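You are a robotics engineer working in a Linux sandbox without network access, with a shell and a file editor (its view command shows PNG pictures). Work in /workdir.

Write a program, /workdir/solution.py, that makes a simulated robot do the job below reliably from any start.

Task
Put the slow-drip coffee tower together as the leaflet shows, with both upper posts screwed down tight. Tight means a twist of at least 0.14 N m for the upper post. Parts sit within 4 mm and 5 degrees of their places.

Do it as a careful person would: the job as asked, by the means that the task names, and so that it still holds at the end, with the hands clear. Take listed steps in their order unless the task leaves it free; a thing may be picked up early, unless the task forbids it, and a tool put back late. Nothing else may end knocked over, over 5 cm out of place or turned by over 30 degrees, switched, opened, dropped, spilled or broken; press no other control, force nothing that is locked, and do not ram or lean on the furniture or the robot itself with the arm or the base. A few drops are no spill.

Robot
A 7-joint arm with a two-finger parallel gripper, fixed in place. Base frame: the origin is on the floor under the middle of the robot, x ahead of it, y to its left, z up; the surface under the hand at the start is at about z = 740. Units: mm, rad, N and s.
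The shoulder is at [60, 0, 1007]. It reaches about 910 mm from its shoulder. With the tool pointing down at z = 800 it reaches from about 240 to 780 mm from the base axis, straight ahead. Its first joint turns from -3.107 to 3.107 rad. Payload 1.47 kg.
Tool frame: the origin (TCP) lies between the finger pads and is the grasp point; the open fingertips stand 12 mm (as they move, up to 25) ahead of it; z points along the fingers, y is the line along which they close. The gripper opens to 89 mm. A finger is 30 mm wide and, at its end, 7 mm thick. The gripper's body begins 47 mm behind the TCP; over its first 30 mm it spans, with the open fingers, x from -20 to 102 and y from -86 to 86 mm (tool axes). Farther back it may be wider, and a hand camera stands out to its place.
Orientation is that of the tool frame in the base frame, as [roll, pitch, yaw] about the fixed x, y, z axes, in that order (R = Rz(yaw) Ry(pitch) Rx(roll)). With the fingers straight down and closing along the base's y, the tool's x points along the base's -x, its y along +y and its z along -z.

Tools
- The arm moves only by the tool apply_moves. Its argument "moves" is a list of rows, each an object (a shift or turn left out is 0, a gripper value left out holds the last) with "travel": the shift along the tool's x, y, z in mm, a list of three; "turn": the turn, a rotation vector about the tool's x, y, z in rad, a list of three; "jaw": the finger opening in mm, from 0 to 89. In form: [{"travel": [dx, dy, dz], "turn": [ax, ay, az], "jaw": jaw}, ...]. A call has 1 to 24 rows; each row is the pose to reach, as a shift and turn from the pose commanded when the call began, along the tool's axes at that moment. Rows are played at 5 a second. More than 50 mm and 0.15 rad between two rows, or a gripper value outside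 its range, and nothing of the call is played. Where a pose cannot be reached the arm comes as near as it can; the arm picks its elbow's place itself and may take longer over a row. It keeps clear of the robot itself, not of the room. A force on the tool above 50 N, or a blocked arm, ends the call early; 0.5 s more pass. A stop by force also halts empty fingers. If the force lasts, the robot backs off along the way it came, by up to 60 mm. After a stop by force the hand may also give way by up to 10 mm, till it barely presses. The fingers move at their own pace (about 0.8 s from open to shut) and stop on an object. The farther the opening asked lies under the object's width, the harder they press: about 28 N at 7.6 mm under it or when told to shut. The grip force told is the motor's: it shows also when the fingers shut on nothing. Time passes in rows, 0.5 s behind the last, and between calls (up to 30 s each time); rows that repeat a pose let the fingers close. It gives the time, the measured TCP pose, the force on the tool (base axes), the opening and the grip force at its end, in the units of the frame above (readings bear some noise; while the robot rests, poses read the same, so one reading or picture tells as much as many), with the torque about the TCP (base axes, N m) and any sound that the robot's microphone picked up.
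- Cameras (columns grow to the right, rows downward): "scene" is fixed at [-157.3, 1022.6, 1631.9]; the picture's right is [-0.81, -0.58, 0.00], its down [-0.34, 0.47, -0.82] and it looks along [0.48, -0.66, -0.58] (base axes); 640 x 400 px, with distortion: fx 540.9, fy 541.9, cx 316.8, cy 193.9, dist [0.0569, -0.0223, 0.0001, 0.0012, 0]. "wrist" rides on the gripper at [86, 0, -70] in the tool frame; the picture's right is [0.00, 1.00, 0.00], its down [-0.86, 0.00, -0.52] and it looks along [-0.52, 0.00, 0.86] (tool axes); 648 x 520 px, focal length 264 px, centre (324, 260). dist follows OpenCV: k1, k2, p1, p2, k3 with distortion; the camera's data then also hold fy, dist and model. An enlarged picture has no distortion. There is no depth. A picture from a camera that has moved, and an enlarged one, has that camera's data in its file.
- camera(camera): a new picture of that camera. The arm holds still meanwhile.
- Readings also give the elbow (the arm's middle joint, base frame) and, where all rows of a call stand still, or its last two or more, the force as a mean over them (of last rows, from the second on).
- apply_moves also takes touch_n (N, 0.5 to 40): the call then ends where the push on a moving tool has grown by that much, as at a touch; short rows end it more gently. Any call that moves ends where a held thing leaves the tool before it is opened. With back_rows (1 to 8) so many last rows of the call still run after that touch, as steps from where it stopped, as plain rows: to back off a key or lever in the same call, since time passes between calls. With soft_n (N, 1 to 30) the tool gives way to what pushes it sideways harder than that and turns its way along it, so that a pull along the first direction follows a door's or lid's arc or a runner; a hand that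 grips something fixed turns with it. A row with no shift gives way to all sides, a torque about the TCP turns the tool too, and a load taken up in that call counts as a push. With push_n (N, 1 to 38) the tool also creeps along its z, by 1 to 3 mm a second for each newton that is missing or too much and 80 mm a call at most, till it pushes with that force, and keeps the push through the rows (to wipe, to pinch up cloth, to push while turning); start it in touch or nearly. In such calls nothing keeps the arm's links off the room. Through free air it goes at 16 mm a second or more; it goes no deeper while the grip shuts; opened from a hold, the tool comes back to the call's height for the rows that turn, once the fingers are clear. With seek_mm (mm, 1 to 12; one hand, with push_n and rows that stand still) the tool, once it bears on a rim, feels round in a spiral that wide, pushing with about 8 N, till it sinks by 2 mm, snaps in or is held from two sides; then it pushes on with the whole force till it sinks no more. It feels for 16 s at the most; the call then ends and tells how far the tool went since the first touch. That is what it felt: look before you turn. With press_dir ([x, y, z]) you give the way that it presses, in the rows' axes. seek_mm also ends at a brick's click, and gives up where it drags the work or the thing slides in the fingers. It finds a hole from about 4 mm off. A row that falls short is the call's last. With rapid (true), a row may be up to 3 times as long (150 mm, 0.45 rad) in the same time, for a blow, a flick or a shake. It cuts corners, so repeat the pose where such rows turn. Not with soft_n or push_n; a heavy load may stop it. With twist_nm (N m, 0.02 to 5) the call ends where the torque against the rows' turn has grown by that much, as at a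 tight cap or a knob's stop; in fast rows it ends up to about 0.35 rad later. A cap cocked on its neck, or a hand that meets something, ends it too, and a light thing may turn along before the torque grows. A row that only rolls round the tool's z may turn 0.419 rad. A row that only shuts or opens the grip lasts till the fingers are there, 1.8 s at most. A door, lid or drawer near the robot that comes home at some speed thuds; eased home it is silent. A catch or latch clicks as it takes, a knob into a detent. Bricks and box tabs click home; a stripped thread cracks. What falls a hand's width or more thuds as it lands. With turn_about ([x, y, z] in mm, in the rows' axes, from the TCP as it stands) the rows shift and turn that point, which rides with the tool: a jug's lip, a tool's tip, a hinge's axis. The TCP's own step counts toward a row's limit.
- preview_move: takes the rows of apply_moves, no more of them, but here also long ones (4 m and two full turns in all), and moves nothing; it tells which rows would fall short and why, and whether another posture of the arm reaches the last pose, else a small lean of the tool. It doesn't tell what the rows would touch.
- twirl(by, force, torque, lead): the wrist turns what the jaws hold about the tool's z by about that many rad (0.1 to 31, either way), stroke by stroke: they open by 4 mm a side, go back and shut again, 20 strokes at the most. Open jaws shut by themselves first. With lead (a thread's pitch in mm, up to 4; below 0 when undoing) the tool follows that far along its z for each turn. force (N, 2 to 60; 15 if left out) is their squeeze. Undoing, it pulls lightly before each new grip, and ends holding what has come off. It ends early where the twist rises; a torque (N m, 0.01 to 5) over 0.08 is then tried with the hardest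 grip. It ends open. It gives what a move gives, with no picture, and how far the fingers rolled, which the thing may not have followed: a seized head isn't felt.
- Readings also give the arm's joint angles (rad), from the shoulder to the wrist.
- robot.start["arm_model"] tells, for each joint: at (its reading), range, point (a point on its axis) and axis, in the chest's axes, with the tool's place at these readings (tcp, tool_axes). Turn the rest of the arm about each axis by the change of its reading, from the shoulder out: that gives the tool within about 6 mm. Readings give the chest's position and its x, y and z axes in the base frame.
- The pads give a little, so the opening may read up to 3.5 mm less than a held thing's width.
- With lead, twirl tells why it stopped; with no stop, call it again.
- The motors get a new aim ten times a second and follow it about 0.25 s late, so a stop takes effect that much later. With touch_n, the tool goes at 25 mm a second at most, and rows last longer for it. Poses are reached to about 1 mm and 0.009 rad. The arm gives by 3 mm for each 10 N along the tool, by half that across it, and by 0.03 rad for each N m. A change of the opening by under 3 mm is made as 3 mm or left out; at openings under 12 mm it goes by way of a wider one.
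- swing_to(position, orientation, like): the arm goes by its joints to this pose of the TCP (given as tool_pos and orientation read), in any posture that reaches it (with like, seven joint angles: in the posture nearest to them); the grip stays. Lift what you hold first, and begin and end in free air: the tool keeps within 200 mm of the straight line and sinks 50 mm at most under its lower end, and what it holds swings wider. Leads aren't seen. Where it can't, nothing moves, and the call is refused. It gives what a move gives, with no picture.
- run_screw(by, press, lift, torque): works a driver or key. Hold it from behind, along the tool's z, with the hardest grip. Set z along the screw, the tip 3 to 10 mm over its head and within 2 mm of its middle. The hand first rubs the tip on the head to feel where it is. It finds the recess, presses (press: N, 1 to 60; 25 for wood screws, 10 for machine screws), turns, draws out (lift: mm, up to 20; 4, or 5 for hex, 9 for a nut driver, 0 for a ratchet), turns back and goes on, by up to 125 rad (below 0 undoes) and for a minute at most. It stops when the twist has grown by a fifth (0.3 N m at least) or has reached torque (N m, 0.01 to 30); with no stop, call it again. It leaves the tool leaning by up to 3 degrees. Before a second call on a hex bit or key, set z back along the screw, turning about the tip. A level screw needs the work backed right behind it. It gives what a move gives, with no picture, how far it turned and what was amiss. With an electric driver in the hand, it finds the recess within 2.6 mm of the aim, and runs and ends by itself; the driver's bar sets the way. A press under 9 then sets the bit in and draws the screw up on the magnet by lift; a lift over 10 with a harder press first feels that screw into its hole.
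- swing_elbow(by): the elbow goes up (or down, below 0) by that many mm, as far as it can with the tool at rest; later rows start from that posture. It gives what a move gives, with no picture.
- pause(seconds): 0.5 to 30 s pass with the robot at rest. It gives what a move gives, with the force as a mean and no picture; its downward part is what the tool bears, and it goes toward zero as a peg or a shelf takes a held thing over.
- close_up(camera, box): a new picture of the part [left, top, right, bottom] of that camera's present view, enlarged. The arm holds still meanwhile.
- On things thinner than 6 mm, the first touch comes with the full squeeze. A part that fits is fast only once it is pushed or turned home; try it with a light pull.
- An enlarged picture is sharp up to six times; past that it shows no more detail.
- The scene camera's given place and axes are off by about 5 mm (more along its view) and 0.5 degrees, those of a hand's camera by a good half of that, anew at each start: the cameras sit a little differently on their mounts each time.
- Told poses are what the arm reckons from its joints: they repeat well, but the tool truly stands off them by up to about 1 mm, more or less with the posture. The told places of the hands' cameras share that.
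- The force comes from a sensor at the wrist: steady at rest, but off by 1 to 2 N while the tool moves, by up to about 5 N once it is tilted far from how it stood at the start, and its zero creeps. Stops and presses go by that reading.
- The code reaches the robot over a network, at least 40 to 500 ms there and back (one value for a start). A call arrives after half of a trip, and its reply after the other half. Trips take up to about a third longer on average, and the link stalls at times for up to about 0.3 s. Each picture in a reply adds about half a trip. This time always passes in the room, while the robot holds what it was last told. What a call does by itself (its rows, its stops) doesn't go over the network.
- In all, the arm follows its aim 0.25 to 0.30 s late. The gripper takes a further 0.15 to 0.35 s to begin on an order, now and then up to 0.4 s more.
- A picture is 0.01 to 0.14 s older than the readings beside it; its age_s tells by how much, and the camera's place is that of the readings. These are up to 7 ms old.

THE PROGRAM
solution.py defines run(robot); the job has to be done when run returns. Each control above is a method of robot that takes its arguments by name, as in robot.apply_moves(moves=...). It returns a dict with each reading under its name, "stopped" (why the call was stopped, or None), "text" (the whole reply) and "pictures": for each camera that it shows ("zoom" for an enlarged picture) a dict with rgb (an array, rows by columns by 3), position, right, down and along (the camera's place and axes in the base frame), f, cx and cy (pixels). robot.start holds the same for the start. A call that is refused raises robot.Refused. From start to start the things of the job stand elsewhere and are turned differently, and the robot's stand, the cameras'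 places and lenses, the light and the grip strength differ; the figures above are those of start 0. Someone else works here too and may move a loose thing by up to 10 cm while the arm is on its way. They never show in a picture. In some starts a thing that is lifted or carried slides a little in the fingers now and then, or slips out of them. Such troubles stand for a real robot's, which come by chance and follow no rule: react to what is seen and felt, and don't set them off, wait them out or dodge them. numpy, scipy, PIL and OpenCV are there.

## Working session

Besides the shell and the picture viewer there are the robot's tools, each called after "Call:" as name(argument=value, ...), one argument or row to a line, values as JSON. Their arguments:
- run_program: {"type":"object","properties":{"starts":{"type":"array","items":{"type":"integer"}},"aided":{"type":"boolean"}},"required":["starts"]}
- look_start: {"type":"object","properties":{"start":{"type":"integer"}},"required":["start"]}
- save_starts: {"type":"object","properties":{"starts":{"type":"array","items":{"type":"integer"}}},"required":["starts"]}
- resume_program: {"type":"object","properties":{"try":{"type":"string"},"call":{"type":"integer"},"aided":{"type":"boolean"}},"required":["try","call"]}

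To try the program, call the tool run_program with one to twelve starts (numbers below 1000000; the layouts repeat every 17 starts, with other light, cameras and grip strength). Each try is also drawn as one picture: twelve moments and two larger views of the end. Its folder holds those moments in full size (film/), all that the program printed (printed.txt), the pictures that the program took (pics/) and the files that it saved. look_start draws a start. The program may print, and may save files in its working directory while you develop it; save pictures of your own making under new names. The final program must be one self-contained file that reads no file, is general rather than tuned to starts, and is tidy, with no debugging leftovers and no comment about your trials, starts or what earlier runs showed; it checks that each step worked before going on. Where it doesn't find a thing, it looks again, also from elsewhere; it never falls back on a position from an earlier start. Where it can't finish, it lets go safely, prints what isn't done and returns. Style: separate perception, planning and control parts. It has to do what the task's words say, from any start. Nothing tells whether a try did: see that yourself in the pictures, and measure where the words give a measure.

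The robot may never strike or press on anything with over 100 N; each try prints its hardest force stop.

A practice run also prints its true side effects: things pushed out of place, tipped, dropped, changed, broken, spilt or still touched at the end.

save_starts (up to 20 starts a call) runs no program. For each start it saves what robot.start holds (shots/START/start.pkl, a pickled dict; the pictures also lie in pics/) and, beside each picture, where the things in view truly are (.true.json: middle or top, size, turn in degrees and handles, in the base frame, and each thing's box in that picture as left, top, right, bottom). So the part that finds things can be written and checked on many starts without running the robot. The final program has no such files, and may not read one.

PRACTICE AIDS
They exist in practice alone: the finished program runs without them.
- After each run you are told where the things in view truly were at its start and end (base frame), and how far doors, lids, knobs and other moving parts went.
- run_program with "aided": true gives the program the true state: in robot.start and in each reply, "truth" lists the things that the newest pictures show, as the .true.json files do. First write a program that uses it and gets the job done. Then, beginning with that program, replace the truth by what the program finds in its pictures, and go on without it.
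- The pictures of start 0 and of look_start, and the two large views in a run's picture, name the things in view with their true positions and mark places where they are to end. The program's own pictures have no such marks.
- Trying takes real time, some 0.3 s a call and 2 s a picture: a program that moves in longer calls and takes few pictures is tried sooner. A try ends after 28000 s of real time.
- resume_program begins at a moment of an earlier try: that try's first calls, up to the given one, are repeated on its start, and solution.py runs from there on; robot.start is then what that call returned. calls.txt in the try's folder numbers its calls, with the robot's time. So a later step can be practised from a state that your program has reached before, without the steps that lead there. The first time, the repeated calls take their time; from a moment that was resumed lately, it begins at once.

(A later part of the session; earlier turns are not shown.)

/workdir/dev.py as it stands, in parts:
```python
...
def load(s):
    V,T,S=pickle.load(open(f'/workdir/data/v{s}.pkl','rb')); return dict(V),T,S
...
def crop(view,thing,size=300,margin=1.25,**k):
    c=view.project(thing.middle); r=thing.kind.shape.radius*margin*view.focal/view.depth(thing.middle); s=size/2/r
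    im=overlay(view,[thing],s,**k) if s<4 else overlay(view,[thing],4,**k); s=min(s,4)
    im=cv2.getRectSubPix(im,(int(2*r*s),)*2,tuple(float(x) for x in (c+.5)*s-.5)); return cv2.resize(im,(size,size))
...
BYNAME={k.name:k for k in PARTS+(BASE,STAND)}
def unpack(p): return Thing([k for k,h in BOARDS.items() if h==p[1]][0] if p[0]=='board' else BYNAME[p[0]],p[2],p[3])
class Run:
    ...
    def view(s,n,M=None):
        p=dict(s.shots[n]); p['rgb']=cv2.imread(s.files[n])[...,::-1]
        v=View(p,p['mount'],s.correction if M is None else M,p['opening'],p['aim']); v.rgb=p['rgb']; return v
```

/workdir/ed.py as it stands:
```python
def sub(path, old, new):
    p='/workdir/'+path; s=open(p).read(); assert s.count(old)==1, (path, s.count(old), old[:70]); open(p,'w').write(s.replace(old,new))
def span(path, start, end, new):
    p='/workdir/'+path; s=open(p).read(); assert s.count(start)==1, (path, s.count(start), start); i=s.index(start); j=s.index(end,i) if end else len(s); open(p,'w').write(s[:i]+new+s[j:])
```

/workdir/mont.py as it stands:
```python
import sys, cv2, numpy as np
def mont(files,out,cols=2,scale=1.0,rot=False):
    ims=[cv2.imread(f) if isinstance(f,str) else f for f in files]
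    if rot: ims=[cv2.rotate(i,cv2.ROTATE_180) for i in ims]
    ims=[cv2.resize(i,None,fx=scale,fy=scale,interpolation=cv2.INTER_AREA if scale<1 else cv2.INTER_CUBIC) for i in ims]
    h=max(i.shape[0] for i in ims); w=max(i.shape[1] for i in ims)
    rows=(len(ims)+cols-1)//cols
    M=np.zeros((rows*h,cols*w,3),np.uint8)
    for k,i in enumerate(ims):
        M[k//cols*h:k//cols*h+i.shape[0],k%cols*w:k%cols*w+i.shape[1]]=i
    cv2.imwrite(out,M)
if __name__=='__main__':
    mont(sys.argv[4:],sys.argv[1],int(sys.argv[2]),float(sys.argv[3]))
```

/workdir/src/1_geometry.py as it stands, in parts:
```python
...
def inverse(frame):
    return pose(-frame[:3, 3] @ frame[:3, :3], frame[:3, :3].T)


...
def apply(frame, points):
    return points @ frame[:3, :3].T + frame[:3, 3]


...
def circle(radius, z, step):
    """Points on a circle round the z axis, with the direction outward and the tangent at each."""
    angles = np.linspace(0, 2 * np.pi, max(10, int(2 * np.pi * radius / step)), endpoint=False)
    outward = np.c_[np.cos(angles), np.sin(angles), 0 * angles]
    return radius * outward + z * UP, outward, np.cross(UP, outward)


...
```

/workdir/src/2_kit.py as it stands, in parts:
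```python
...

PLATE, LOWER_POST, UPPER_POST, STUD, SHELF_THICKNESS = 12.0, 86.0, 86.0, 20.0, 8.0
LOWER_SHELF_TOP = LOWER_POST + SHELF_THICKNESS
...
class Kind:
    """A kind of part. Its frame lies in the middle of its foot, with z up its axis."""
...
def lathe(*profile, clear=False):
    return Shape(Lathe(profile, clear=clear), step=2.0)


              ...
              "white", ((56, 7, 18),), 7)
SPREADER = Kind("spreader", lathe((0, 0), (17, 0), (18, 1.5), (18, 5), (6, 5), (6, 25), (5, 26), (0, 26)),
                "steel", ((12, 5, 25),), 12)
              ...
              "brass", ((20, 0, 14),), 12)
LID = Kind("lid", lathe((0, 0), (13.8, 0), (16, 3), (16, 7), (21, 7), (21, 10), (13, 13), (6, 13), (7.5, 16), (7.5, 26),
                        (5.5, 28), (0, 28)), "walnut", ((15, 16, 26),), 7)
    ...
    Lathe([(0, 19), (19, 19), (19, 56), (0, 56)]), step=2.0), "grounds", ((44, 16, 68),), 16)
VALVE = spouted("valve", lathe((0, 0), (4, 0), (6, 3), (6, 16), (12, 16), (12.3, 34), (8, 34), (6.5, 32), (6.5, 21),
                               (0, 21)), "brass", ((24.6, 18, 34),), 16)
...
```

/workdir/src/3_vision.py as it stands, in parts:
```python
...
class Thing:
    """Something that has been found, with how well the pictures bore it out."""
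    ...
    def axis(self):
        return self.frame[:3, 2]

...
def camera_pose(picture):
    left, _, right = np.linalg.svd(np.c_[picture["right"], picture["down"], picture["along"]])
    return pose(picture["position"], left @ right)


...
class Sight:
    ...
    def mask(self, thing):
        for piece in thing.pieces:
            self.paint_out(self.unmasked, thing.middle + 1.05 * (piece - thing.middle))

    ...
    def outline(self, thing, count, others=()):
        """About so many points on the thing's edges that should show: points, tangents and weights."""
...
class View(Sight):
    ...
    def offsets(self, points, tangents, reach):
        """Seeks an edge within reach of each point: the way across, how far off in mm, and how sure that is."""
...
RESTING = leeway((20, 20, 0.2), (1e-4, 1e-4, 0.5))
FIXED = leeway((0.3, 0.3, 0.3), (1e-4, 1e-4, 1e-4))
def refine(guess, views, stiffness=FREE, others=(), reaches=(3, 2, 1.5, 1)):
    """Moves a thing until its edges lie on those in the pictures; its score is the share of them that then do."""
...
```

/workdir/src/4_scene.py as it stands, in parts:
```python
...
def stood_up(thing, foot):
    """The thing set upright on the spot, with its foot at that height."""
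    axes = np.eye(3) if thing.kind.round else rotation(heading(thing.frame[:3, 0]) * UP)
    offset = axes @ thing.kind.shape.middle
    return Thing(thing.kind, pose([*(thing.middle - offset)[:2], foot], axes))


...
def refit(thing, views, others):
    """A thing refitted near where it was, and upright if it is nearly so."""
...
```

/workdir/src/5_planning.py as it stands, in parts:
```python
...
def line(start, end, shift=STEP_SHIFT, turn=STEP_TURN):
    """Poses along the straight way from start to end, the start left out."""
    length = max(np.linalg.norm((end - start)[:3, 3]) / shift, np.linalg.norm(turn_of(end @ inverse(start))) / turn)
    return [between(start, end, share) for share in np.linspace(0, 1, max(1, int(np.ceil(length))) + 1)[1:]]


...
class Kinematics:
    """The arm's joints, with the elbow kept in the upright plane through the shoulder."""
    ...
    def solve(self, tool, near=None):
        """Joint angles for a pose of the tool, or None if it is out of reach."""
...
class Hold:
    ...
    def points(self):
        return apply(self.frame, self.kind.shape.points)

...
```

View /workdir/runs/015_start0/film.png

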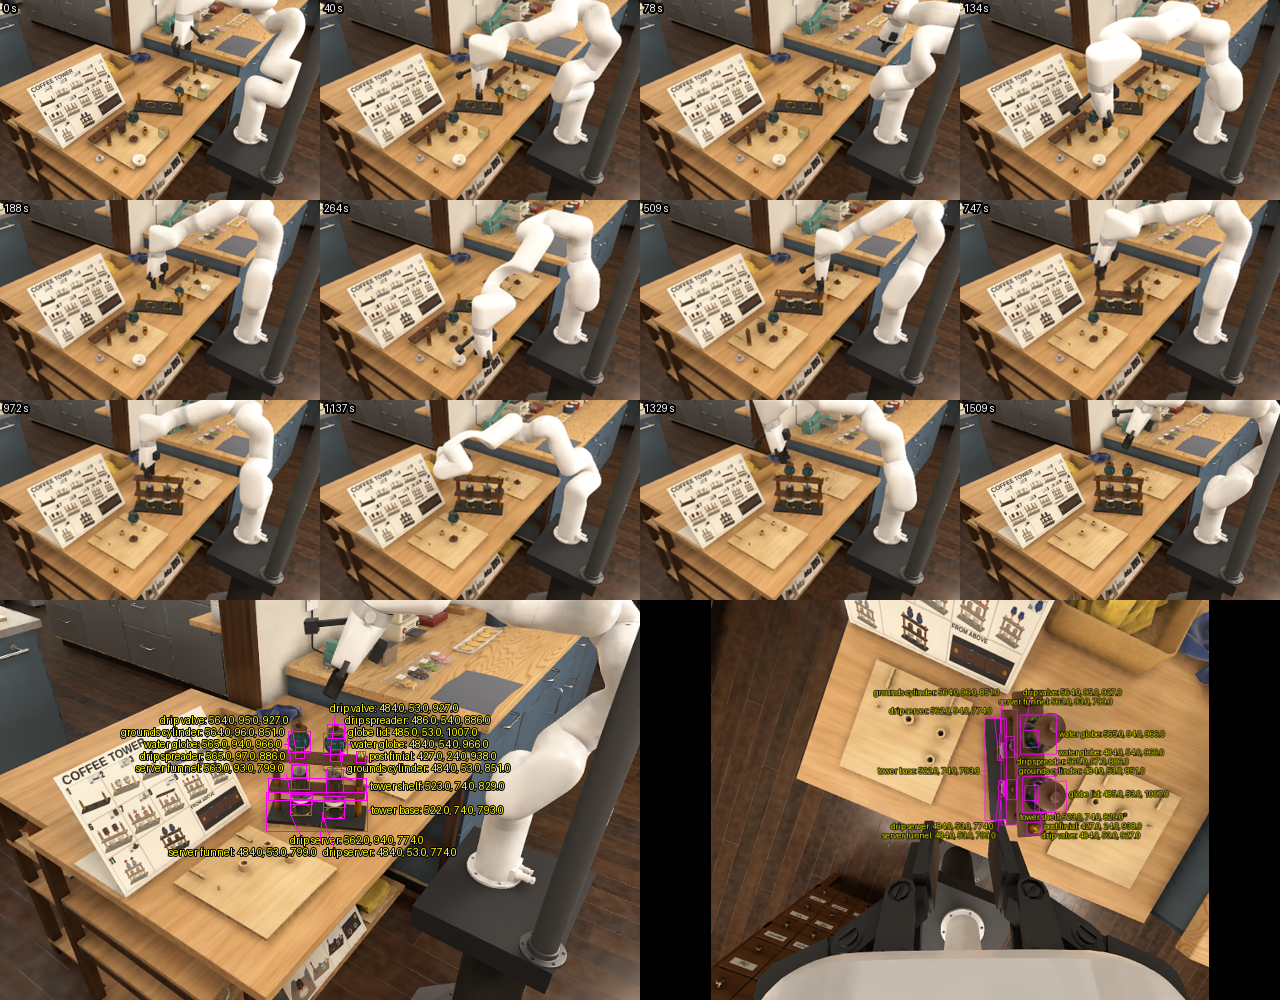

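```bash
cd /workdir && cat > t15.py <<'EOF'
from dev import *
# t15.py size run:view run:view ... : crops round the fitted thing
size=int(sys.argv[1]); ims=[]; R={}
for a in sys.argv[2:]:
    d,n,*m=a.split(':'); n=int(n); r=R.setdefault(d,None) or Run(d); R[d]=r
    for kind,nums,t,oth in r.fits:
        if n in nums:
            t=unpack(t); oth=[unpack(o) for o in oth] if kind=='measure' else []
            v=r.view(n); h=r.shots[n]['hold']
            if h and kind=='measure': v.mask(Thing(BYNAME[h[0]],v.tool@h[1]))
            ims.append(crop(v,t,size,float(m[0]) if m else 1.4,others=oth,dot=14))
            print(a,t.kind.name,round(refine(t,[v],FIXED,oth,(1,)).score,2), v.outline(t,120,oth)[2].sum(),end='; ')
c=max(1,1300//size)
while len(ims)%c and len(ims)>c: ims.append(0*ims[0])
cv2.imwrite('tmp/a.png',np.vstack([np.hstack(ims[i:i+c]) for i in range(0,len(ims),c)]))
EOF
grep -A22 -m1 "STEP finial" runs/015_start0/log.txt | cut -c1-165; grep -B2 "finial is not" runs/015_start8/log.txt | cut -c1-165 | head -3; python3 t15.py 320 015_start0:{128,129,130,133,135,136,137,138}
```

```text
[974 91 c444] STEP finial -108.0
[974 94 c444]   take finial [416.2 524.2 752.8] tilt 0.0 score 0.70 costs 2.3 1.8 1.8 foot [-7.    0.   30.49] ax [ 0.  0. -1.]
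[988 95 c451]     measure finial [126, 127] d [-0.09 -0.84  0.93] [ 3.6 -0.4  0. ] score 0.69
[993 95 c454]     taken 20.1
[1004 96 c460]     measure post [128, 129] d [ 0.63 -0.19  1.89] [-0.  0.  0.] score 0.76
[1004 96 c461]     SLID 130 d [-4.37 -0.22  4.2 ] [-0.  11.6  0. ] score 0.76
[1013 96 c465]     hand 131 d [ 0.15 -0.18  0.16] [-0. -0.  0.] score 0.75
[1017 96 c467]   NOTE: stopped in row 12: the force on the tool changed by as much as was asked; the commanded pose now lies on the row's line, as far along as the t
[1019 96 c468]   NOTE: stopped in row 4: the force on the tool changed by as much as was asked; the commanded pose now lies on the row's line, as far along as the to
[1019 96 c468]     lower from [-0.18  0.4  18.78] to [ 0.32 -0.1   7.28] calls 2 20.1
[1022 96 c469]   NOTE: stopped in row 4: it sank and bears again, or is held from two sides; the commanded pose is now the measured one ['the tool went since the fir
[1022 96 c469]     SEEK 10.0 to [2.12 0.4  0.28] 19.6
[1026 96 c472]     seated True d [ 1.34 -0.34 -0.02] [ 0. -0.  0.] score 0.66
[1026 96 c472] STEP finial 108.0
[1026 97 c472]   take finial [ 555.  -399.1  749.4] tilt 91.8 score 0.66 costs 3.9 2.4 5.2 foot [18.    0.   21.49] ax [-1.  0. -0.]
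[1042 98 c481]     measure finial [133, 134] d [-0.71 -0.55 -0.09] [-1.4  0.1 -0.4] score 0.78
[1048 98 c484]     taken 18.4
[1061 98 c491]     measure post [135, 136] d [-0.49  0.76  0.49] [ 0.  0. -0.] score 0.79
[1061 99 c492]     SLID 137 d [-0.7  -0.08  2.2 ] [ 0.   1.2 -0. ] score 0.79
[1061 99 c492] TROUBLE a finial has slid too far in the fingers [603.  139.6 982.7] 18.4
[1061 99 c492]   set down [ 555.06 -387.15  749.36] [-0.07 -1.   -0.01]
[1061 99 c493]     hand 138 d [0.01 0.02 0.01] [-0. -0. -0.] score 0.78
[1079 99 c499]   NOTE: stopped in row 18: the force on the tool changed by as much as was asked; the commanded pose now lies on the row's line, as far along as the t
[1036 150 c474]   take finial [771.5 102.1 752.5] tilt 0.0 score 0.65 costs 2.3 1.7 1.8 foot [-7.    0.   30.49] ax [ 0.  0. -1.]
[1052 151 c482]     measure finial [135, 136] None
[1052 151 c482] TROUBLE a finial is not where it was [768.2 108.8 809.8] 32.0
015_start0:128 post 0.66 28.0; 015_start0:129 post 0.7 38.5; 015_start0:130 finial 0.77 60.0; 015_start0:133 finial 0.75 135.5; 015_start0:135 post 0.72 39.0; 015_start0:136 post 0.69 35.5; 015_start0:137 finial 0.79 83.5; 015_start0:138 finial 0.78 83.0; 
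```

View /workdir/tmp/a.png

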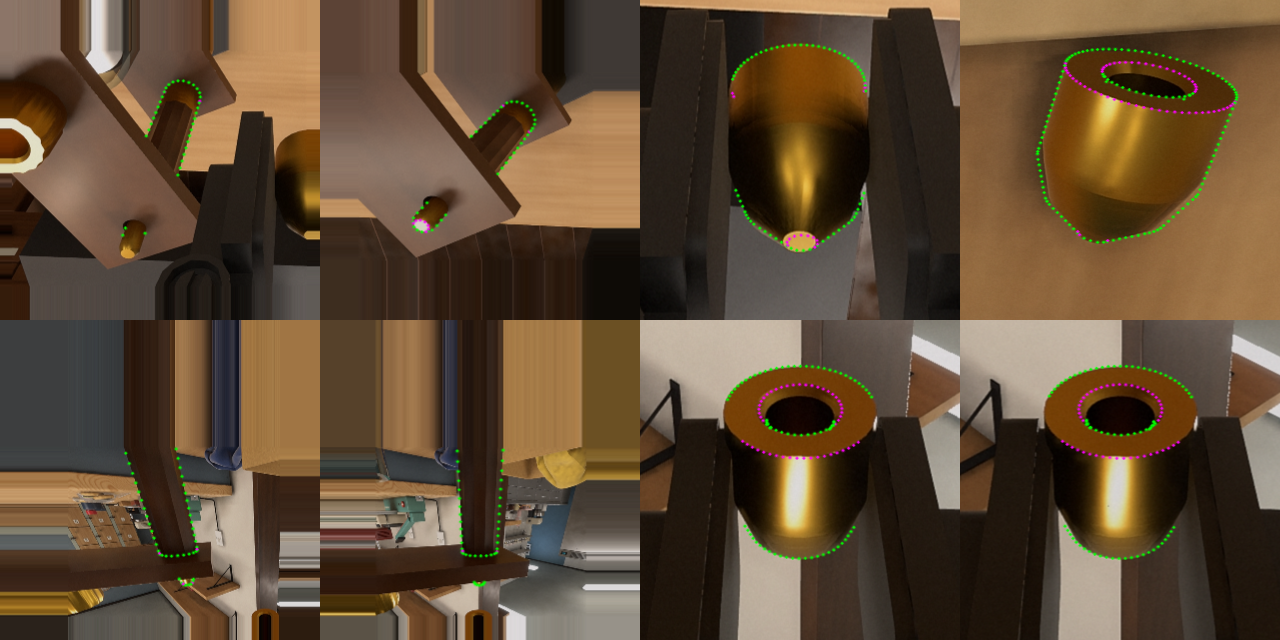

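```bash
cd /workdir && cat > t20.py <<'EOF'
from dev import *
T=pickle.load(open('data/v0.pkl','rb'))[1]; print({t['name']:t['size'] for t in T if t['tilt']==0})
kinds=[BYNAME[n] for n in sys.argv[1].split(',')]; pts={k:[] for k in kinds}; dz={k:[] for k in kinds}
for d in sys.argv[2:]:
    r=Run(d)
    for kind,nums,t,oth in r.fits:
        t=unpack(t)
        if kind=='measure' and t.kind in kinds and r.shots[nums[0]]['hold'] is None and t.score>0.45:
            oth=[unpack(o) for o in oth]; V=[r.view(n) for n in nums]
            t=refit(t,V,oth)
            rest=[x for x in t.kind.rests if abs(t.frame[2,3]-740-x)<3]
            if t.axis[2]>0.99 and rest:
                dz[t.kind].append(t.frame[2,3]-740-rest[0]); t=refine(stood_up(t,740.0+rest[0]),V,RESTING,oth,(2,1,0.7))
            for v in V:
                P,tan,w=v.outline(t,200,oth); ac,off,sure=v.offsets(P,tan,1.5); Q=apply(inverse(t.frame),P+off[:,None]*ac)
                pts[t.kind]+=[(np.hypot(*q[:2]),q[2]) for q,s in zip(Q,sure) if s>0.6]
ims=[]
for k in kinds:
    H=k.shape.points[:,2].max(); s=min(560/(H+4),20); W=int((k.shape.points[:,0].max()+4)*s); im=np.full((600,W,3),255,np.uint8); f=lambda r,z:(int(r*s*16),int((590-(z+1.5)*s)*16))
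    for z in range(0,int(H)+3,2): cv2.line(im,f(0,z),f(40,z),(200,200,200) if z%10 else (120,120,120),1,8,4)
    for x in range(0,32,2): cv2.line(im,f(x,-2),f(x,H+2),(200,200,200) if x%10 else (120,120,120),1,8,4)
    for r_,z in pts[k]: cv2.circle(im,f(r_,z),8,(255,0,0),-1,cv2.LINE_AA,4)
    for so in k.shape.solids: cv2.polylines(im,[np.int32([f(*p) for p in so.profile])],True,(0,0,255),1,cv2.LINE_AA,4)
    ims.append(im); print(k.name,len(dz[k]),'dz',np.mean(dz[k]).round(2),np.std(dz[k]).round(2))
cv2.imwrite('tmp/a.png',np.hstack(ims))
EOF
python3 - <<'EOF'
from ed import *
sub('src/2_kit.py',"12.0, 86.0, 86.0, 20.0, 8.0","12.0, 85.0, 85.0, 21.0, 8.0")
EOF
python3 t20.py finial,spreader,valve,lid 015_start{0,6,7,8} 013_start{0,2,3,4}
```

```text
{'tower base': [260.0, 100.0, 106.0], 'drip server': [54.0, 54.0, 45.0], 'server funnel': [56.0, 56.0, 18.0], 'grounds cylinder': [44.0, 44.0, 68.0], 'drip spreader': [36.0, 36.0, 26.0], 'drip valve': [25.0, 25.0, 34.0], 'water globe': [56.0, 53.0, 68.0], 'globe lid': [42.0, 42.0, 28.0], 'post finial': [20.0, 20.0, 25.0], 'tower shelf': [250.0, 50.0, 8.0]}
finial 9 dz -0.61 1.2
spreader 15 dz 0.22 0.74
valve 6 dz 0.06 0.82
lid 4 dz 0.84 0.21
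```

View /workdir/tmp/a.png

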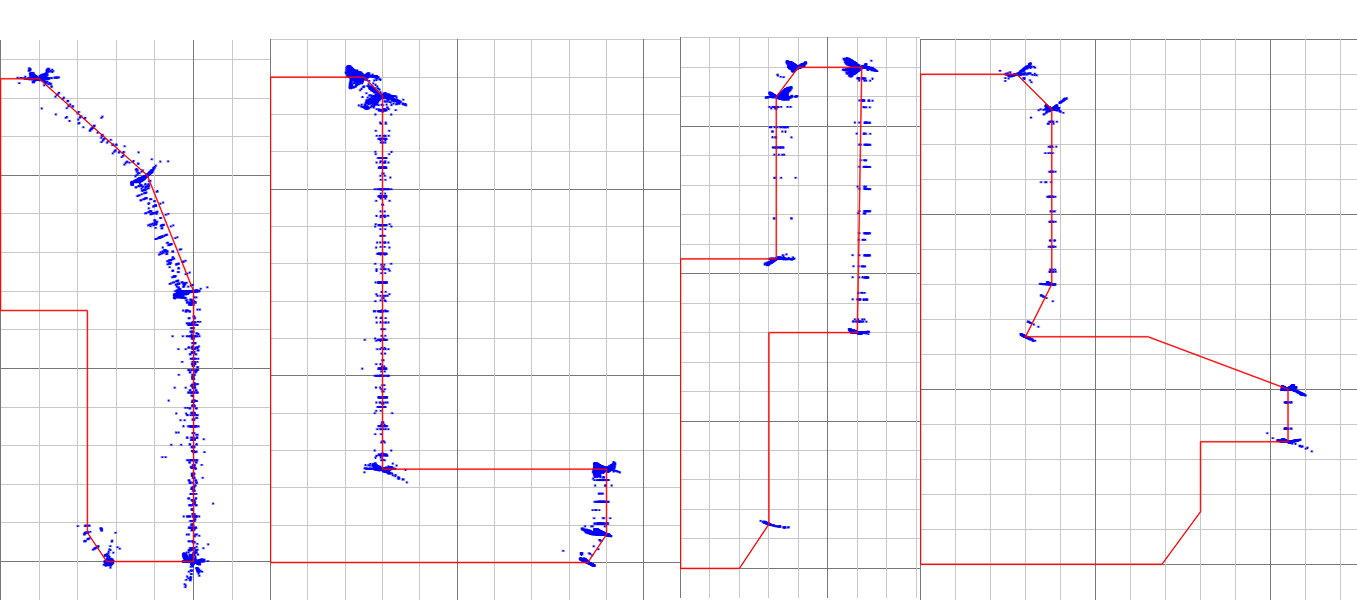

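```bash
cd /workdir && python3 - <<'EOF'
from ed import *
K='src/2_kit.py'
span(K,'SPREADER = Kind(','LID = Kind(','''SPREADER = Kind("spreader", lathe((0, 0), (16.8, 0), (17.8, 1.5), (17.8, 5), (6, 5), (6, 24.6), (4.6, 26), (0, 26)),
                "steel", ((12, 5, 25),), 12)
FINIAL = Kind("finial", lathe((5.6, 0), (10, 0), (10, 12.3), (7.3, 19.6), (2, 25), (0, 25), (0, 14), (4.6, 14), (4.6, 1.5)),
              "brass", ((20, 0, 12.5),), 13)
''')
sub(K,"(12, 16), (12.3, 34), (8, 34), (6.5, 32)","(12.2, 16), (12.3, 34), (7.9, 34), (6.6, 32.2)")
EOF
python3 t20.py post,cylinder,server,funnel,globe 015_start{0,6,7,8} 013_start{0,2,3,4}
```

```text
{'tower base': [260.0, 100.0, 106.0], 'drip server': [54.0, 54.0, 45.0], 'server funnel': [56.0, 56.0, 18.0], 'grounds cylinder': [44.0, 44.0, 68.0], 'drip spreader': [36.0, 36.0, 26.0], 'drip valve': [25.0, 25.0, 34.0], 'water globe': [56.0, 53.0, 68.0], 'globe lid': [42.0, 42.0, 28.0], 'post finial': [20.0, 20.0, 25.0], 'tower shelf': [250.0, 50.0, 8.0]}
post 18 dz -0.23 0.52
cylinder 15 dz 1.47 0.98
server 12 dz 0.03 0.59
funnel 16 dz 0.66 0.77
globe 3 dz 1.21 0.05
```

View /workdir/tmp/a.png

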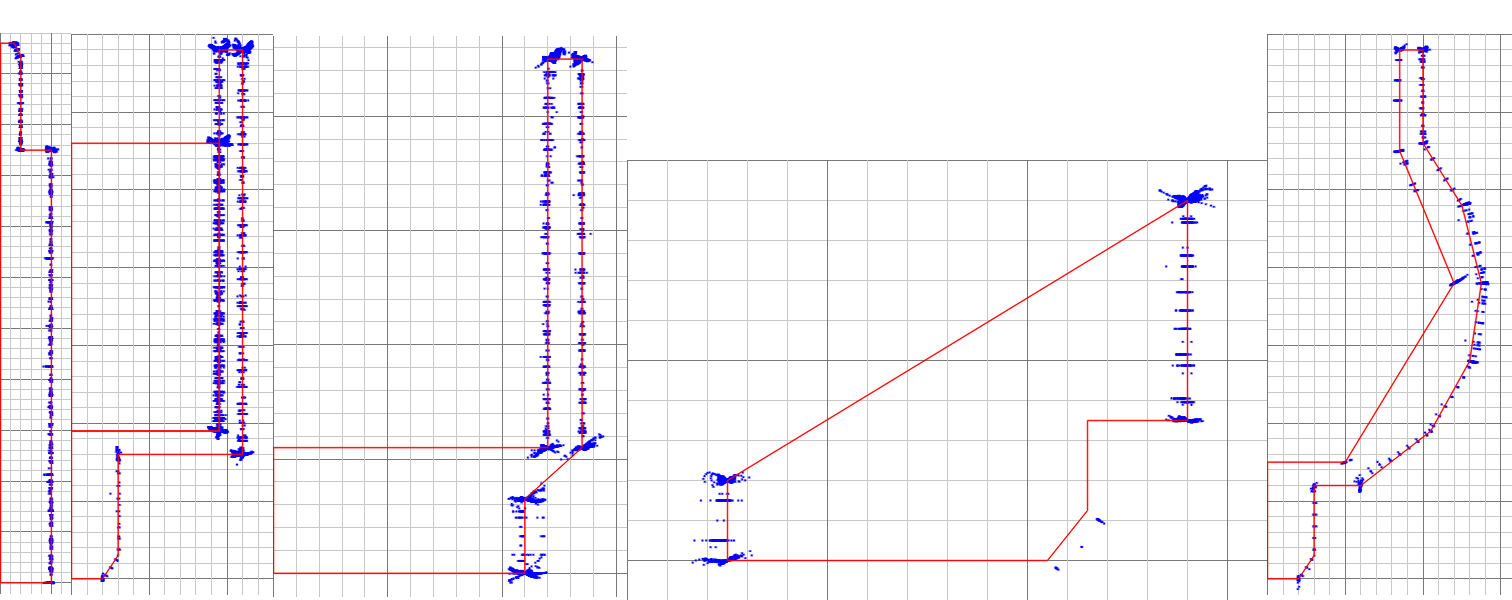

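```bash
cd /workdir && f() { grep -v -E "NOTE: stopped in row [0-9]+: the force|gone|    new" "$1" | cut -c1-230; }; f runs/015_start7/log.txt | grep -B6 -E "held thing left.*\[" | grep -v NOTE | head -16; f runs/015_start7/log.txt | grep -B4 "could not be lifted"; echo; f runs/015_start6/log.txt | grep -B9 -m1 "not screwed"; f runs/015_start6/log.txt | grep -B6 -m1 "fell short";  f runs/015_start8/log.txt | grep -B3 -m1 "base is not"
```

```text
[202 126 c81]     hand 29 d [-0.02  0.21 -0.02] [-0.  0. -0.] score 0.69
[207 126 c83]     lower from [-0.05 -0.35 13.03] to [-0.45  0.55 -0.27] calls 1 53.5
[211 126 c86]     seated True d [ 0.34  0.33 -0.03] [ 0. -0. -0.] score 0.72
[211 126 c86] STEP server 45.0
[211 126 c86]   take server [291.7 319.5 767.8] tilt 17.1 score 0.53 costs 0.7 0.5 0.5 foot [-0.    0.   46.47] ax [ 0.  0. -1.]
[225 126 c94]     measure server [31, 32] d [-0.25  0.19 -0.52] [ 0.2 -0.   0.1] score 0.70
--
[928 171 c346]     lower from [ 0.2   0.2  23.05] to [ 0.1  -0.1   0.45] calls 1 44.0
[933 171 c349]     seated True d [ 0.18 -1.42  0.  ] [-0.  0. -0.] score 0.76
[933 171 c349] STEP spreader -45.0
[933 174 c349]   take spreader [413.1 540.1 760. ] tilt 30.7 score 0.50 costs 3.1 1.4 2.3 foot [22.    0.   38.47] ax [-0.5   0.   -0.87]
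[952 174 c357]     measure spreader [97, 98] d [ 0.04  0.18 -0.27] [-0.5  0.2 -0.1] score 0.74
[958 174 c360]     taken 12.0
[960 175 c361] TROUBLE a move fell short (stopped in row 5: the held thing left the tool; the commanded pose is now the measured one) [413.1 555.7 901.4] 0.0
[986 188 c372] review 4 views 99-102 base [452.58 143.01 740.57] mount [-3.08 -2.17 -0.57] missing []
[986 188 c372] STEP spreader -45.0
[211 126 c86] STEP server 45.0
[211 126 c86]   take server [291.7 319.5 767.8] tilt 17.1 score 0.53 costs 0.7 0.5 0.5 foot [-0.    0.   46.47] ax [ 0.  0. -1.]
[225 126 c94]     measure server [31, 32] d [-0.25  0.19 -0.52] [ 0.2 -0.   0.1] score 0.70
[233 127 c97]   NOTE: stopped in row 5: the held thing left the tool; the commanded pose is now the measured one ['stopped in row 5: the held thing left the tool; the commanded pose is now the measured one'] [-0.4, -0.5, -0.3] [28
[238 127 c99] TROUBLE a server could not be lifted [272.3 319.6 854. ] 66.4

[584 102 c239]     taken 19.5
[593 103 c244]     measure base [70, 71] d [ 0.16 -0.03  0.04] [-0.   0.   0.1] score 0.57
[593 103 c245]     hand 72 d [-0.49 -0.8   0.76] [-0.1 -0.4 -0. ] score 0.66
[598 103 c248]     hand 73 d [-1.19  0.57  0.15] [-0.1  0.3 -0. ] score 0.71
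[604 103 c251]     lower from [-0.78 -0.29 19.09] to [-1.08 -0.59  2.39] calls 2 19.5
[609 103 c254]     seated True d [-0.75 -0.64  0.  ] [ 0. -0. -0.] score 0.66
[682 104 c258]   NOTE: None ['fingers rolled: 17.436', 'strokes: 7'] [0.0, 0.1, 0.2] [534.1, 532.4, 902.6] 30.0
[730 104 c259]   NOTE: the twist at the wrist rose to the torque asked for ['fingers rolled: 7.592', 'strokes: 5'] [0.2, 0.2, 0.1] [533.0, 529.3, 902.4] 29.2
[741 104 c267]     measure post [75, 76] d [-1.55 -1.54 -2.18] [ 0. -0.  0.] score 0.75
[741 104 c267] TROUBLE a post is not screwed down [501.7 490.1 922.4] 36.5
[1136 137 c464]     seated True d [ 0.75  0.82 -0.01] [ 0. -0. -0.] score 0.59
[1136 137 c464] STEP finial -108.0
[1136 140 c464]   take finial [ 23.8 663.9 750.1] tilt 3.9 score 0.58 costs 3.8 2.0 1.9 foot [-18.78   0.    29.27] ax [ 0.71  0.   -0.71]
[1156 141 c473]     measure finial [132, 133] d [ 0.02 -0.51  0.61] [-0.1  3.9  0. ] score 0.68
[1162 141 c476]     taken 19.5
[1168 141 c478]   NOTE: None ["out of reach, approached as far as the arm can: row 14 (row 14: the arm would meet the robot's body; short by 5.0 mm and 0.017 rad)"] [0.9, 1.2, 2.0] [319.3, 494.5, 1096.0] 19.5
[1168 141 c478] TROUBLE a move fell short (None) [ 319.3  494.5 1096. ] 19.5
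[320 108 c172]     measure shelf [52, 53] d [-0.75  0.09  0.94] [-0. -0.  0.] score 0.77
[326 108 c175]     taken 50.1
[335 109 c180]     measure base [54, 55] None
[335 109 c180] TROUBLE a base is not where it was [361.9 431.  892.8] 50.1
```

```bash
cd /workdir && grep "held thing left" runs/015_start7/log.txt | grep NOTE | sed 's/stopped in row/row/; s/: the held.*one.\]//' | cut -c1-150; f() { grep -v -E "NOTE: stopped in row [0-9]+: the force|gone|NOTE" "$1" | cut -c1-170; }; f runs/015_start7/log.txt | grep -A12 "c372] review" | grep -v -E "new (shelf|globe|lid|valve|finial)"; f runs/015_start7/log.txt | grep -E "take |hand " | sed 's/costs.*foot/foot/' | cut -c1-120 | sed -n '1,40p' | grep -v "hand" | head -14; f runs/015_start7/log.txt | grep -E "new spreader|review|TROUBLE" | tail -14 | cut -c1-130
```

```text
[233 127 c97]   NOTE: row 5 [-0.4, -0.5, -0.3] [283.6, 319.6, 815.0] 0.0
[960 175 c361]   NOTE: row 5 [-0.1, -0.4, -0.3] [413.1, 555.7, 901.4] 0.0
[1036 192 c387]   NOTE: row 15 [-0.2, -0.4, -0.7] [507.9, -16.7, 944.5] 0.0
[986 188 c372] review 4 views 99-102 base [452.58 143.01 740.57] mount [-3.08 -2.17 -0.57] missing []
[986 188 c372]     new spreader [419.2 580.1 751.6] tilt 120.5 score 0.47
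[986 188 c372] STEP spreader -45.0
[986 191 c372]   take spreader [ 350.7 -328.6  763.2] tilt 0.0 score 0.63 costs 1.9 0.5 1.8 foot [-0.    0.   41.42] ax [ 0.  0. -1.]
[1024 192 c382]     measure spreader [103, 104] d [0.37 0.23 0.05] [ 0. -0. -0.] score 0.73
[1030 192 c385]     taken 11.5
[1036 192 c387] TROUBLE a move fell short (stopped in row 15: the held thing left the tool; the commanded pose is now the measured one) [507.9 -16.7 944.5] 0.0
[1055 196 c397] review 6 views 105-108 base [452.74 142.48 740.72] mount [-3.08 -2.17 -0.57] missing ['spreader']
[132 124 c60]   take server [316.4 -57.5 769.4] tilt 23.6 score 0.54 foot [-10.87   0.    51.54] ax [ 0.26  0.   -0.97]
[211 126 c86]   take server [291.7 319.5 767.8] tilt 17.1 score 0.53 foot [-0.    0.   46.47] ax [ 0.  0. -1.]
[257 139 c108]   take server [290.5 338.1 767.1] tilt 16.0 score 0.56 foot [-0.    0.   48.47] ax [ 0.  0. -1.]
[315 145 c135]   take funnel [400.7 393.6 759.7] tilt 0.0 score 0.71 foot [-0.    0.   31.11] ax [ 0.  0. -1.]
[363 151 c163]   take funnel [ 346.8 -199.6  759.2] tilt 0.0 score 0.76 foot [-0.    0.   31.11] ax [ 0.  0. -1.]
[420 154 c194]   take shelf [560.4 400.4 763. ] tilt 0.0 score 0.66 foot [-50.     0.    20.12] ax [ 0.  0. -1.]
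[473 156 c222]   take post [ 487.  -284.7  803.1] tilt 0.0 score 0.67 foot [-0.    0.   66.99] ax [ 0.  0. -1.]
[653 158 c259]   take post [487.1 485.7 803.1] tilt 0.0 score 0.72 foot [-0.    0.   66.99] ax [ 0.  0. -1.]
[834 161 c297]   take cylinder [487.3 400.5 786.3] tilt 0.0 score 0.62 foot [-0.    0.   71.44] ax [ 0.  0. -1.]
[880 170 c323]   take cylinder [ 420.3 -169.9  771.7] tilt 90.4 score 0.54 foot [40.68  0.   29.79] ax [-0.97  0.   -0.2
[933 174 c349]   take spreader [413.1 540.1 760. ] tilt 30.7 score 0.50 foot [22.    0.   38.47] ax [-0.5   0.   -0.87]
[986 191 c372]   take spreader [ 350.7 -328.6  763.2] tilt 0.0 score 0.63 foot [-0.    0.   41.42] ax [ 0.  0. -1.]
[1115 221 c424]   take finial [356.6 573.8 751.9] tilt 6.6 score 0.68 foot [-11.     0.    30.49] ax [ 0.  0. -1.]
[1036 192 c387] TROUBLE a move fell short (stopped in row 15: the held thing left the tool; the commanded pose is now the measured
[1055 196 c397] review 6 views 105-108 base [452.74 142.48 740.72] mount [-3.08 -2.17 -0.57] missing ['spreader']
[1115 217 c424] review 7 views 109-120 base [453.08 142.83 740.32] mount [-3.08 -2.17 -0.57] missing []
[1115 217 c424]     new spreader [419.7 580.6 751.1] tilt 121.5 score 0.49
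[1115 217 c424]     new spreader [647.8 455.7 761.7] tilt 45.2 score 0.42
[1181 223 c442] TROUBLE no spreader can be reached [ 413.5 -251.4  818.4] 31.9
[1210 225 c454] review 9 views 124-127 base [453.08 142.83 740.32] mount [-3.08 -2.17 -0.57] missing []
[1210 225 c454]     new spreader [419.1 580.3 751. ] tilt 121.0 score 0.49
[1210 226 c454] TROUBLE no spreader can be reached [183.4 591.8 970.3] 31.9
[1278 233 c483] review 11 views 128-139 base [453.06 142.93 740.37] mount [-3.08 -2.17 -0.57] missing []
[1278 233 c483]     new spreader [419.4 580.9 750.9] tilt 122.6 score 0.45
[1278 233 c483]     new spreader [646.4 455.8 762.9] tilt 45.3 score 0.42
[1278 234 c483] TROUBLE no spreader can be reached [ 243.7  497.1 1051.8] 31.9
    if len(TROUBLES) > 7 or (len(TROUBLES) > 2 and len(set(TROUBLES[-3:])) == 1): raise RuntimeError("too many troubles")
```

View /workdir/runs/015_start7/film.png

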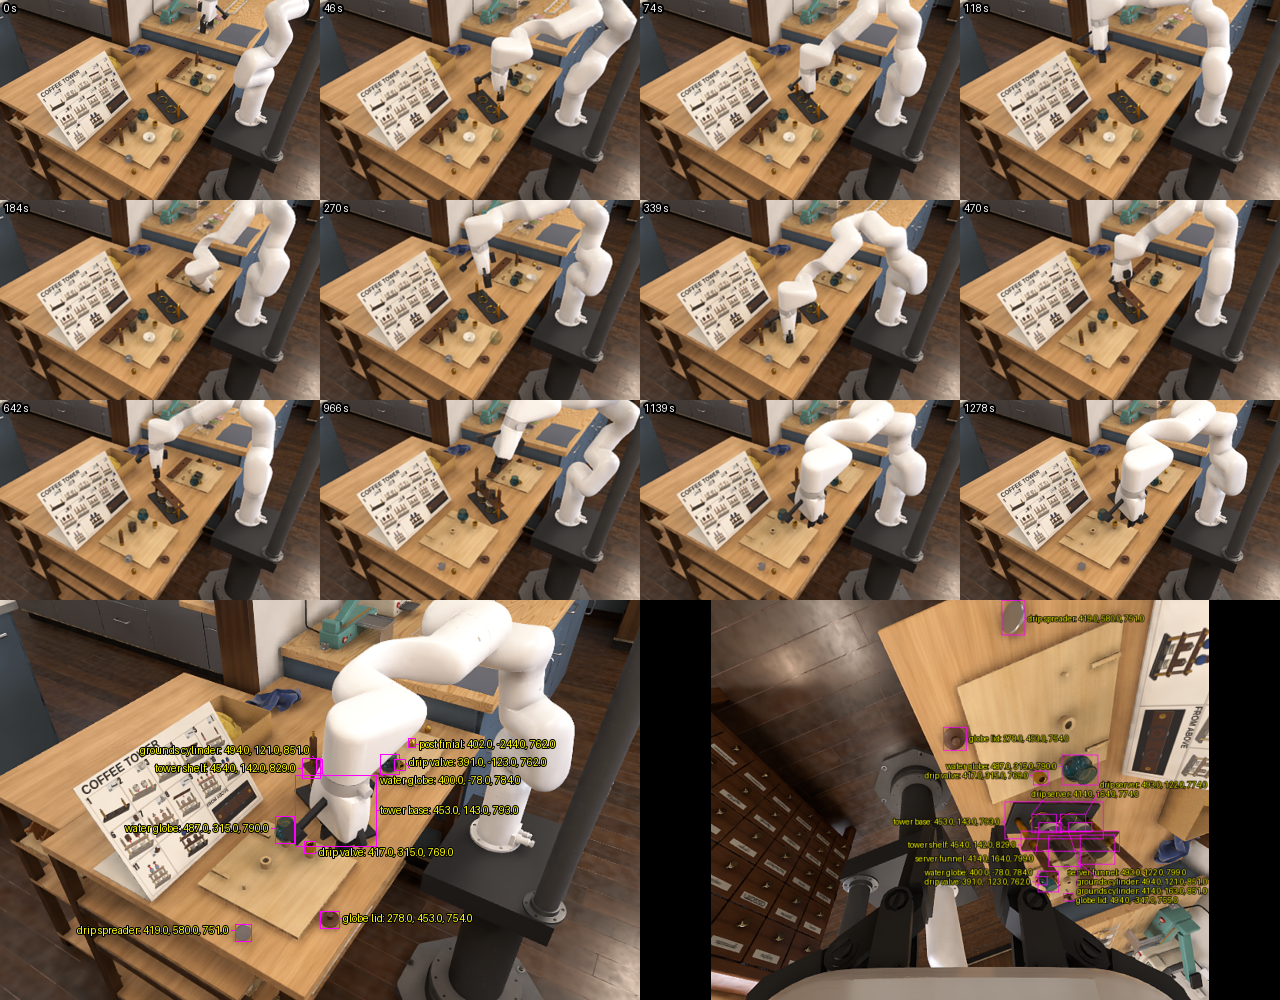

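```bash
cd /workdir && python3 t15.py 320 015_start8:54:1.0 015_start8:55:1.0 015_start8:135 015_start8:136 && cp tmp/a.png tmp/a1.png && cat > t21.py <<'EOF'
from dev import *
r=Run('015_start7'); ims=[cv2.resize(r.view(n).rgb[...,::-1],(640,514)) for n in (105,107)]
cv2.imwrite('tmp/a.png',np.vstack([cv2.imread('tmp/a1.png'),np.hstack(ims)]))
r=Run('015_start6'); kin=Kinematics(r.start)
for n in range(132,150):
    if n<len(r.shots): s=r.shots[n]; T=camera_pose(s)@inverse(s['mount']); print(n,T[:3,3].round(),T[:3,2].round(1),T[:3,0].round(1),s['q'],kin.solve(T))
EOF
python3 t21.py | head -14; grep "out of reach" runs/015_start6/log.txt | cut -c1-260
```

```text
015_start8:54:1.0 base 0.0 0.0; 015_start8:55:1.0 base 0.45 105.0; 015_start8:135 finial 0.7 85.0; 015_start8:136 finial 0.03 83.0; 132 [120. 685. 815.] [-0.2  0.7 -0.7] [-0.2  0.7  0.7] [ 0.96  0.77  0.57  1.92  0.18 -0.16 -0.81] [ 1.53  0.67  0.    1.72  1.6   0.18 -1.88]
133 [ 30. 632. 796.] [-0.2  0.7 -0.7] [-0.2  0.7  0.7] [ 1.17  0.68  0.48  2.15  0.15 -0.38 -0.6 ] [ 1.47  0.65  0.    2.1  -0.58 -0.41  0.22]
134 [ 319.  495. 1096.] [ 0.5  0.7 -0.5] [0.2 0.5 0.8] [ 3.06  0.52 -1.96  2.27  1.29  0.2  -0.96] [ 0.99 -0.21  0.    2.35 -0.8   0.01  0.69]
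135 [191. 608. 969.] [-0.2  0.1 -1. ] [0.2 1.  0. ] [ 1.36  0.54 -0.1   1.31  0.26  1.31 -0.14] [ 1.29  0.54  0.    1.31  0.2   1.3  -0.11]
136 [138. 491. 932.] [-0.   0.6 -0.8] [0.3 0.8 0.6] [ 1.41 -0.12  0.08  2.54  0.8   0.11 -0.6 ] [ 1.48 -0.12  0.    2.54  0.78  0.1  -0.59]
137 [-70. 480. 931.] [-0.1  0.6 -0.8] [-0.3  0.7  0.6] [ 1.06 -0.17  0.77  2.59 -0.23  0.04  0.16] [ 1.76 -0.12  0.    2.54 -0.78  0.1   0.59]
138 [-137.  591.  969.] [ 0.2  0.1 -1. ] [-0.3  0.9  0. ] [ 1.57  0.62  0.59  1.28 -0.53  1.39  0.27] [ 1.96  0.54  0.    1.3  -0.2   1.31  0.1 ]
139 [123. 680. 814.] [-0.2  0.7 -0.7] [-0.2  0.7  0.7] [ 0.95  0.78  0.69  1.85  0.87 -0.16 -1.42] [ 1.51  0.66  0.    1.74  1.66  0.21 -1.88]
140 [ 31. 633. 796.] [-0.2  0.7 -0.7] [-0.2  0.7  0.7] [ 1.23  0.67  0.34  2.15 -0.17 -0.39 -0.2 ] [ 1.45  0.66  0.    2.09 -0.63 -0.43  0.33]
141 [ 307.  506. 1093.] [ 0.4  0.7 -0.5] [0.2 0.5 0.8] [ 3.06  0.5  -1.92  2.26  1.29  0.19 -0.95] [ 1.02 -0.19  0.    2.33 -0.85  0.02  0.75]
[1168 141 c478]   NOTE: None ["out of reach, approached as far as the arm can: row 14 (row 14: the arm would meet the robot's body; short by 5.0 mm and 0.017 rad)"] [0.9, 1.2, 2.0] [319.3, 494.5, 1096.0] 19.5
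[1192 141 c487]   NOTE: None ['out of reach, approached as far as the arm can: row 24 (row 24: joint 5, 7 at its end (1 is at the shoulder); short by 21.0 mm and 0.087 rad)'] [0.7, -0.5, 1.2] [62.1, 414.2, 1181.2] 31.5
[1248 146 c512]   NOTE: None ["out of reach, approached as far as the arm can: row 14 (row 14: the arm would meet the robot's body; short by 18.0 mm and 0.035 rad)"] [1.0, 1.1, 1.7] [306.6, 505.9, 1092.8] 18.8
[1250 146 c514]   NOTE: None ["out of reach, approached as far as the arm can: row 8 (row 8: the arm would meet the robot's body; short by 11.0 mm and 0.017 rad)"] [1.2, -0.2, 1.5] [149.1, 637.6, 1021.2] 18.8
[1268 147 c520]   NOTE: None ['out of reach, approached as far as the arm can: row 6 (row 6: joint 6, 7 at its end (1 is at the shoulder); short by 22.0 mm and 0.035 rad)', 'stops so far: 1'] [0.6, -0.5, 0.7] [144.5, 503.2, 1119.5] 31.5
```

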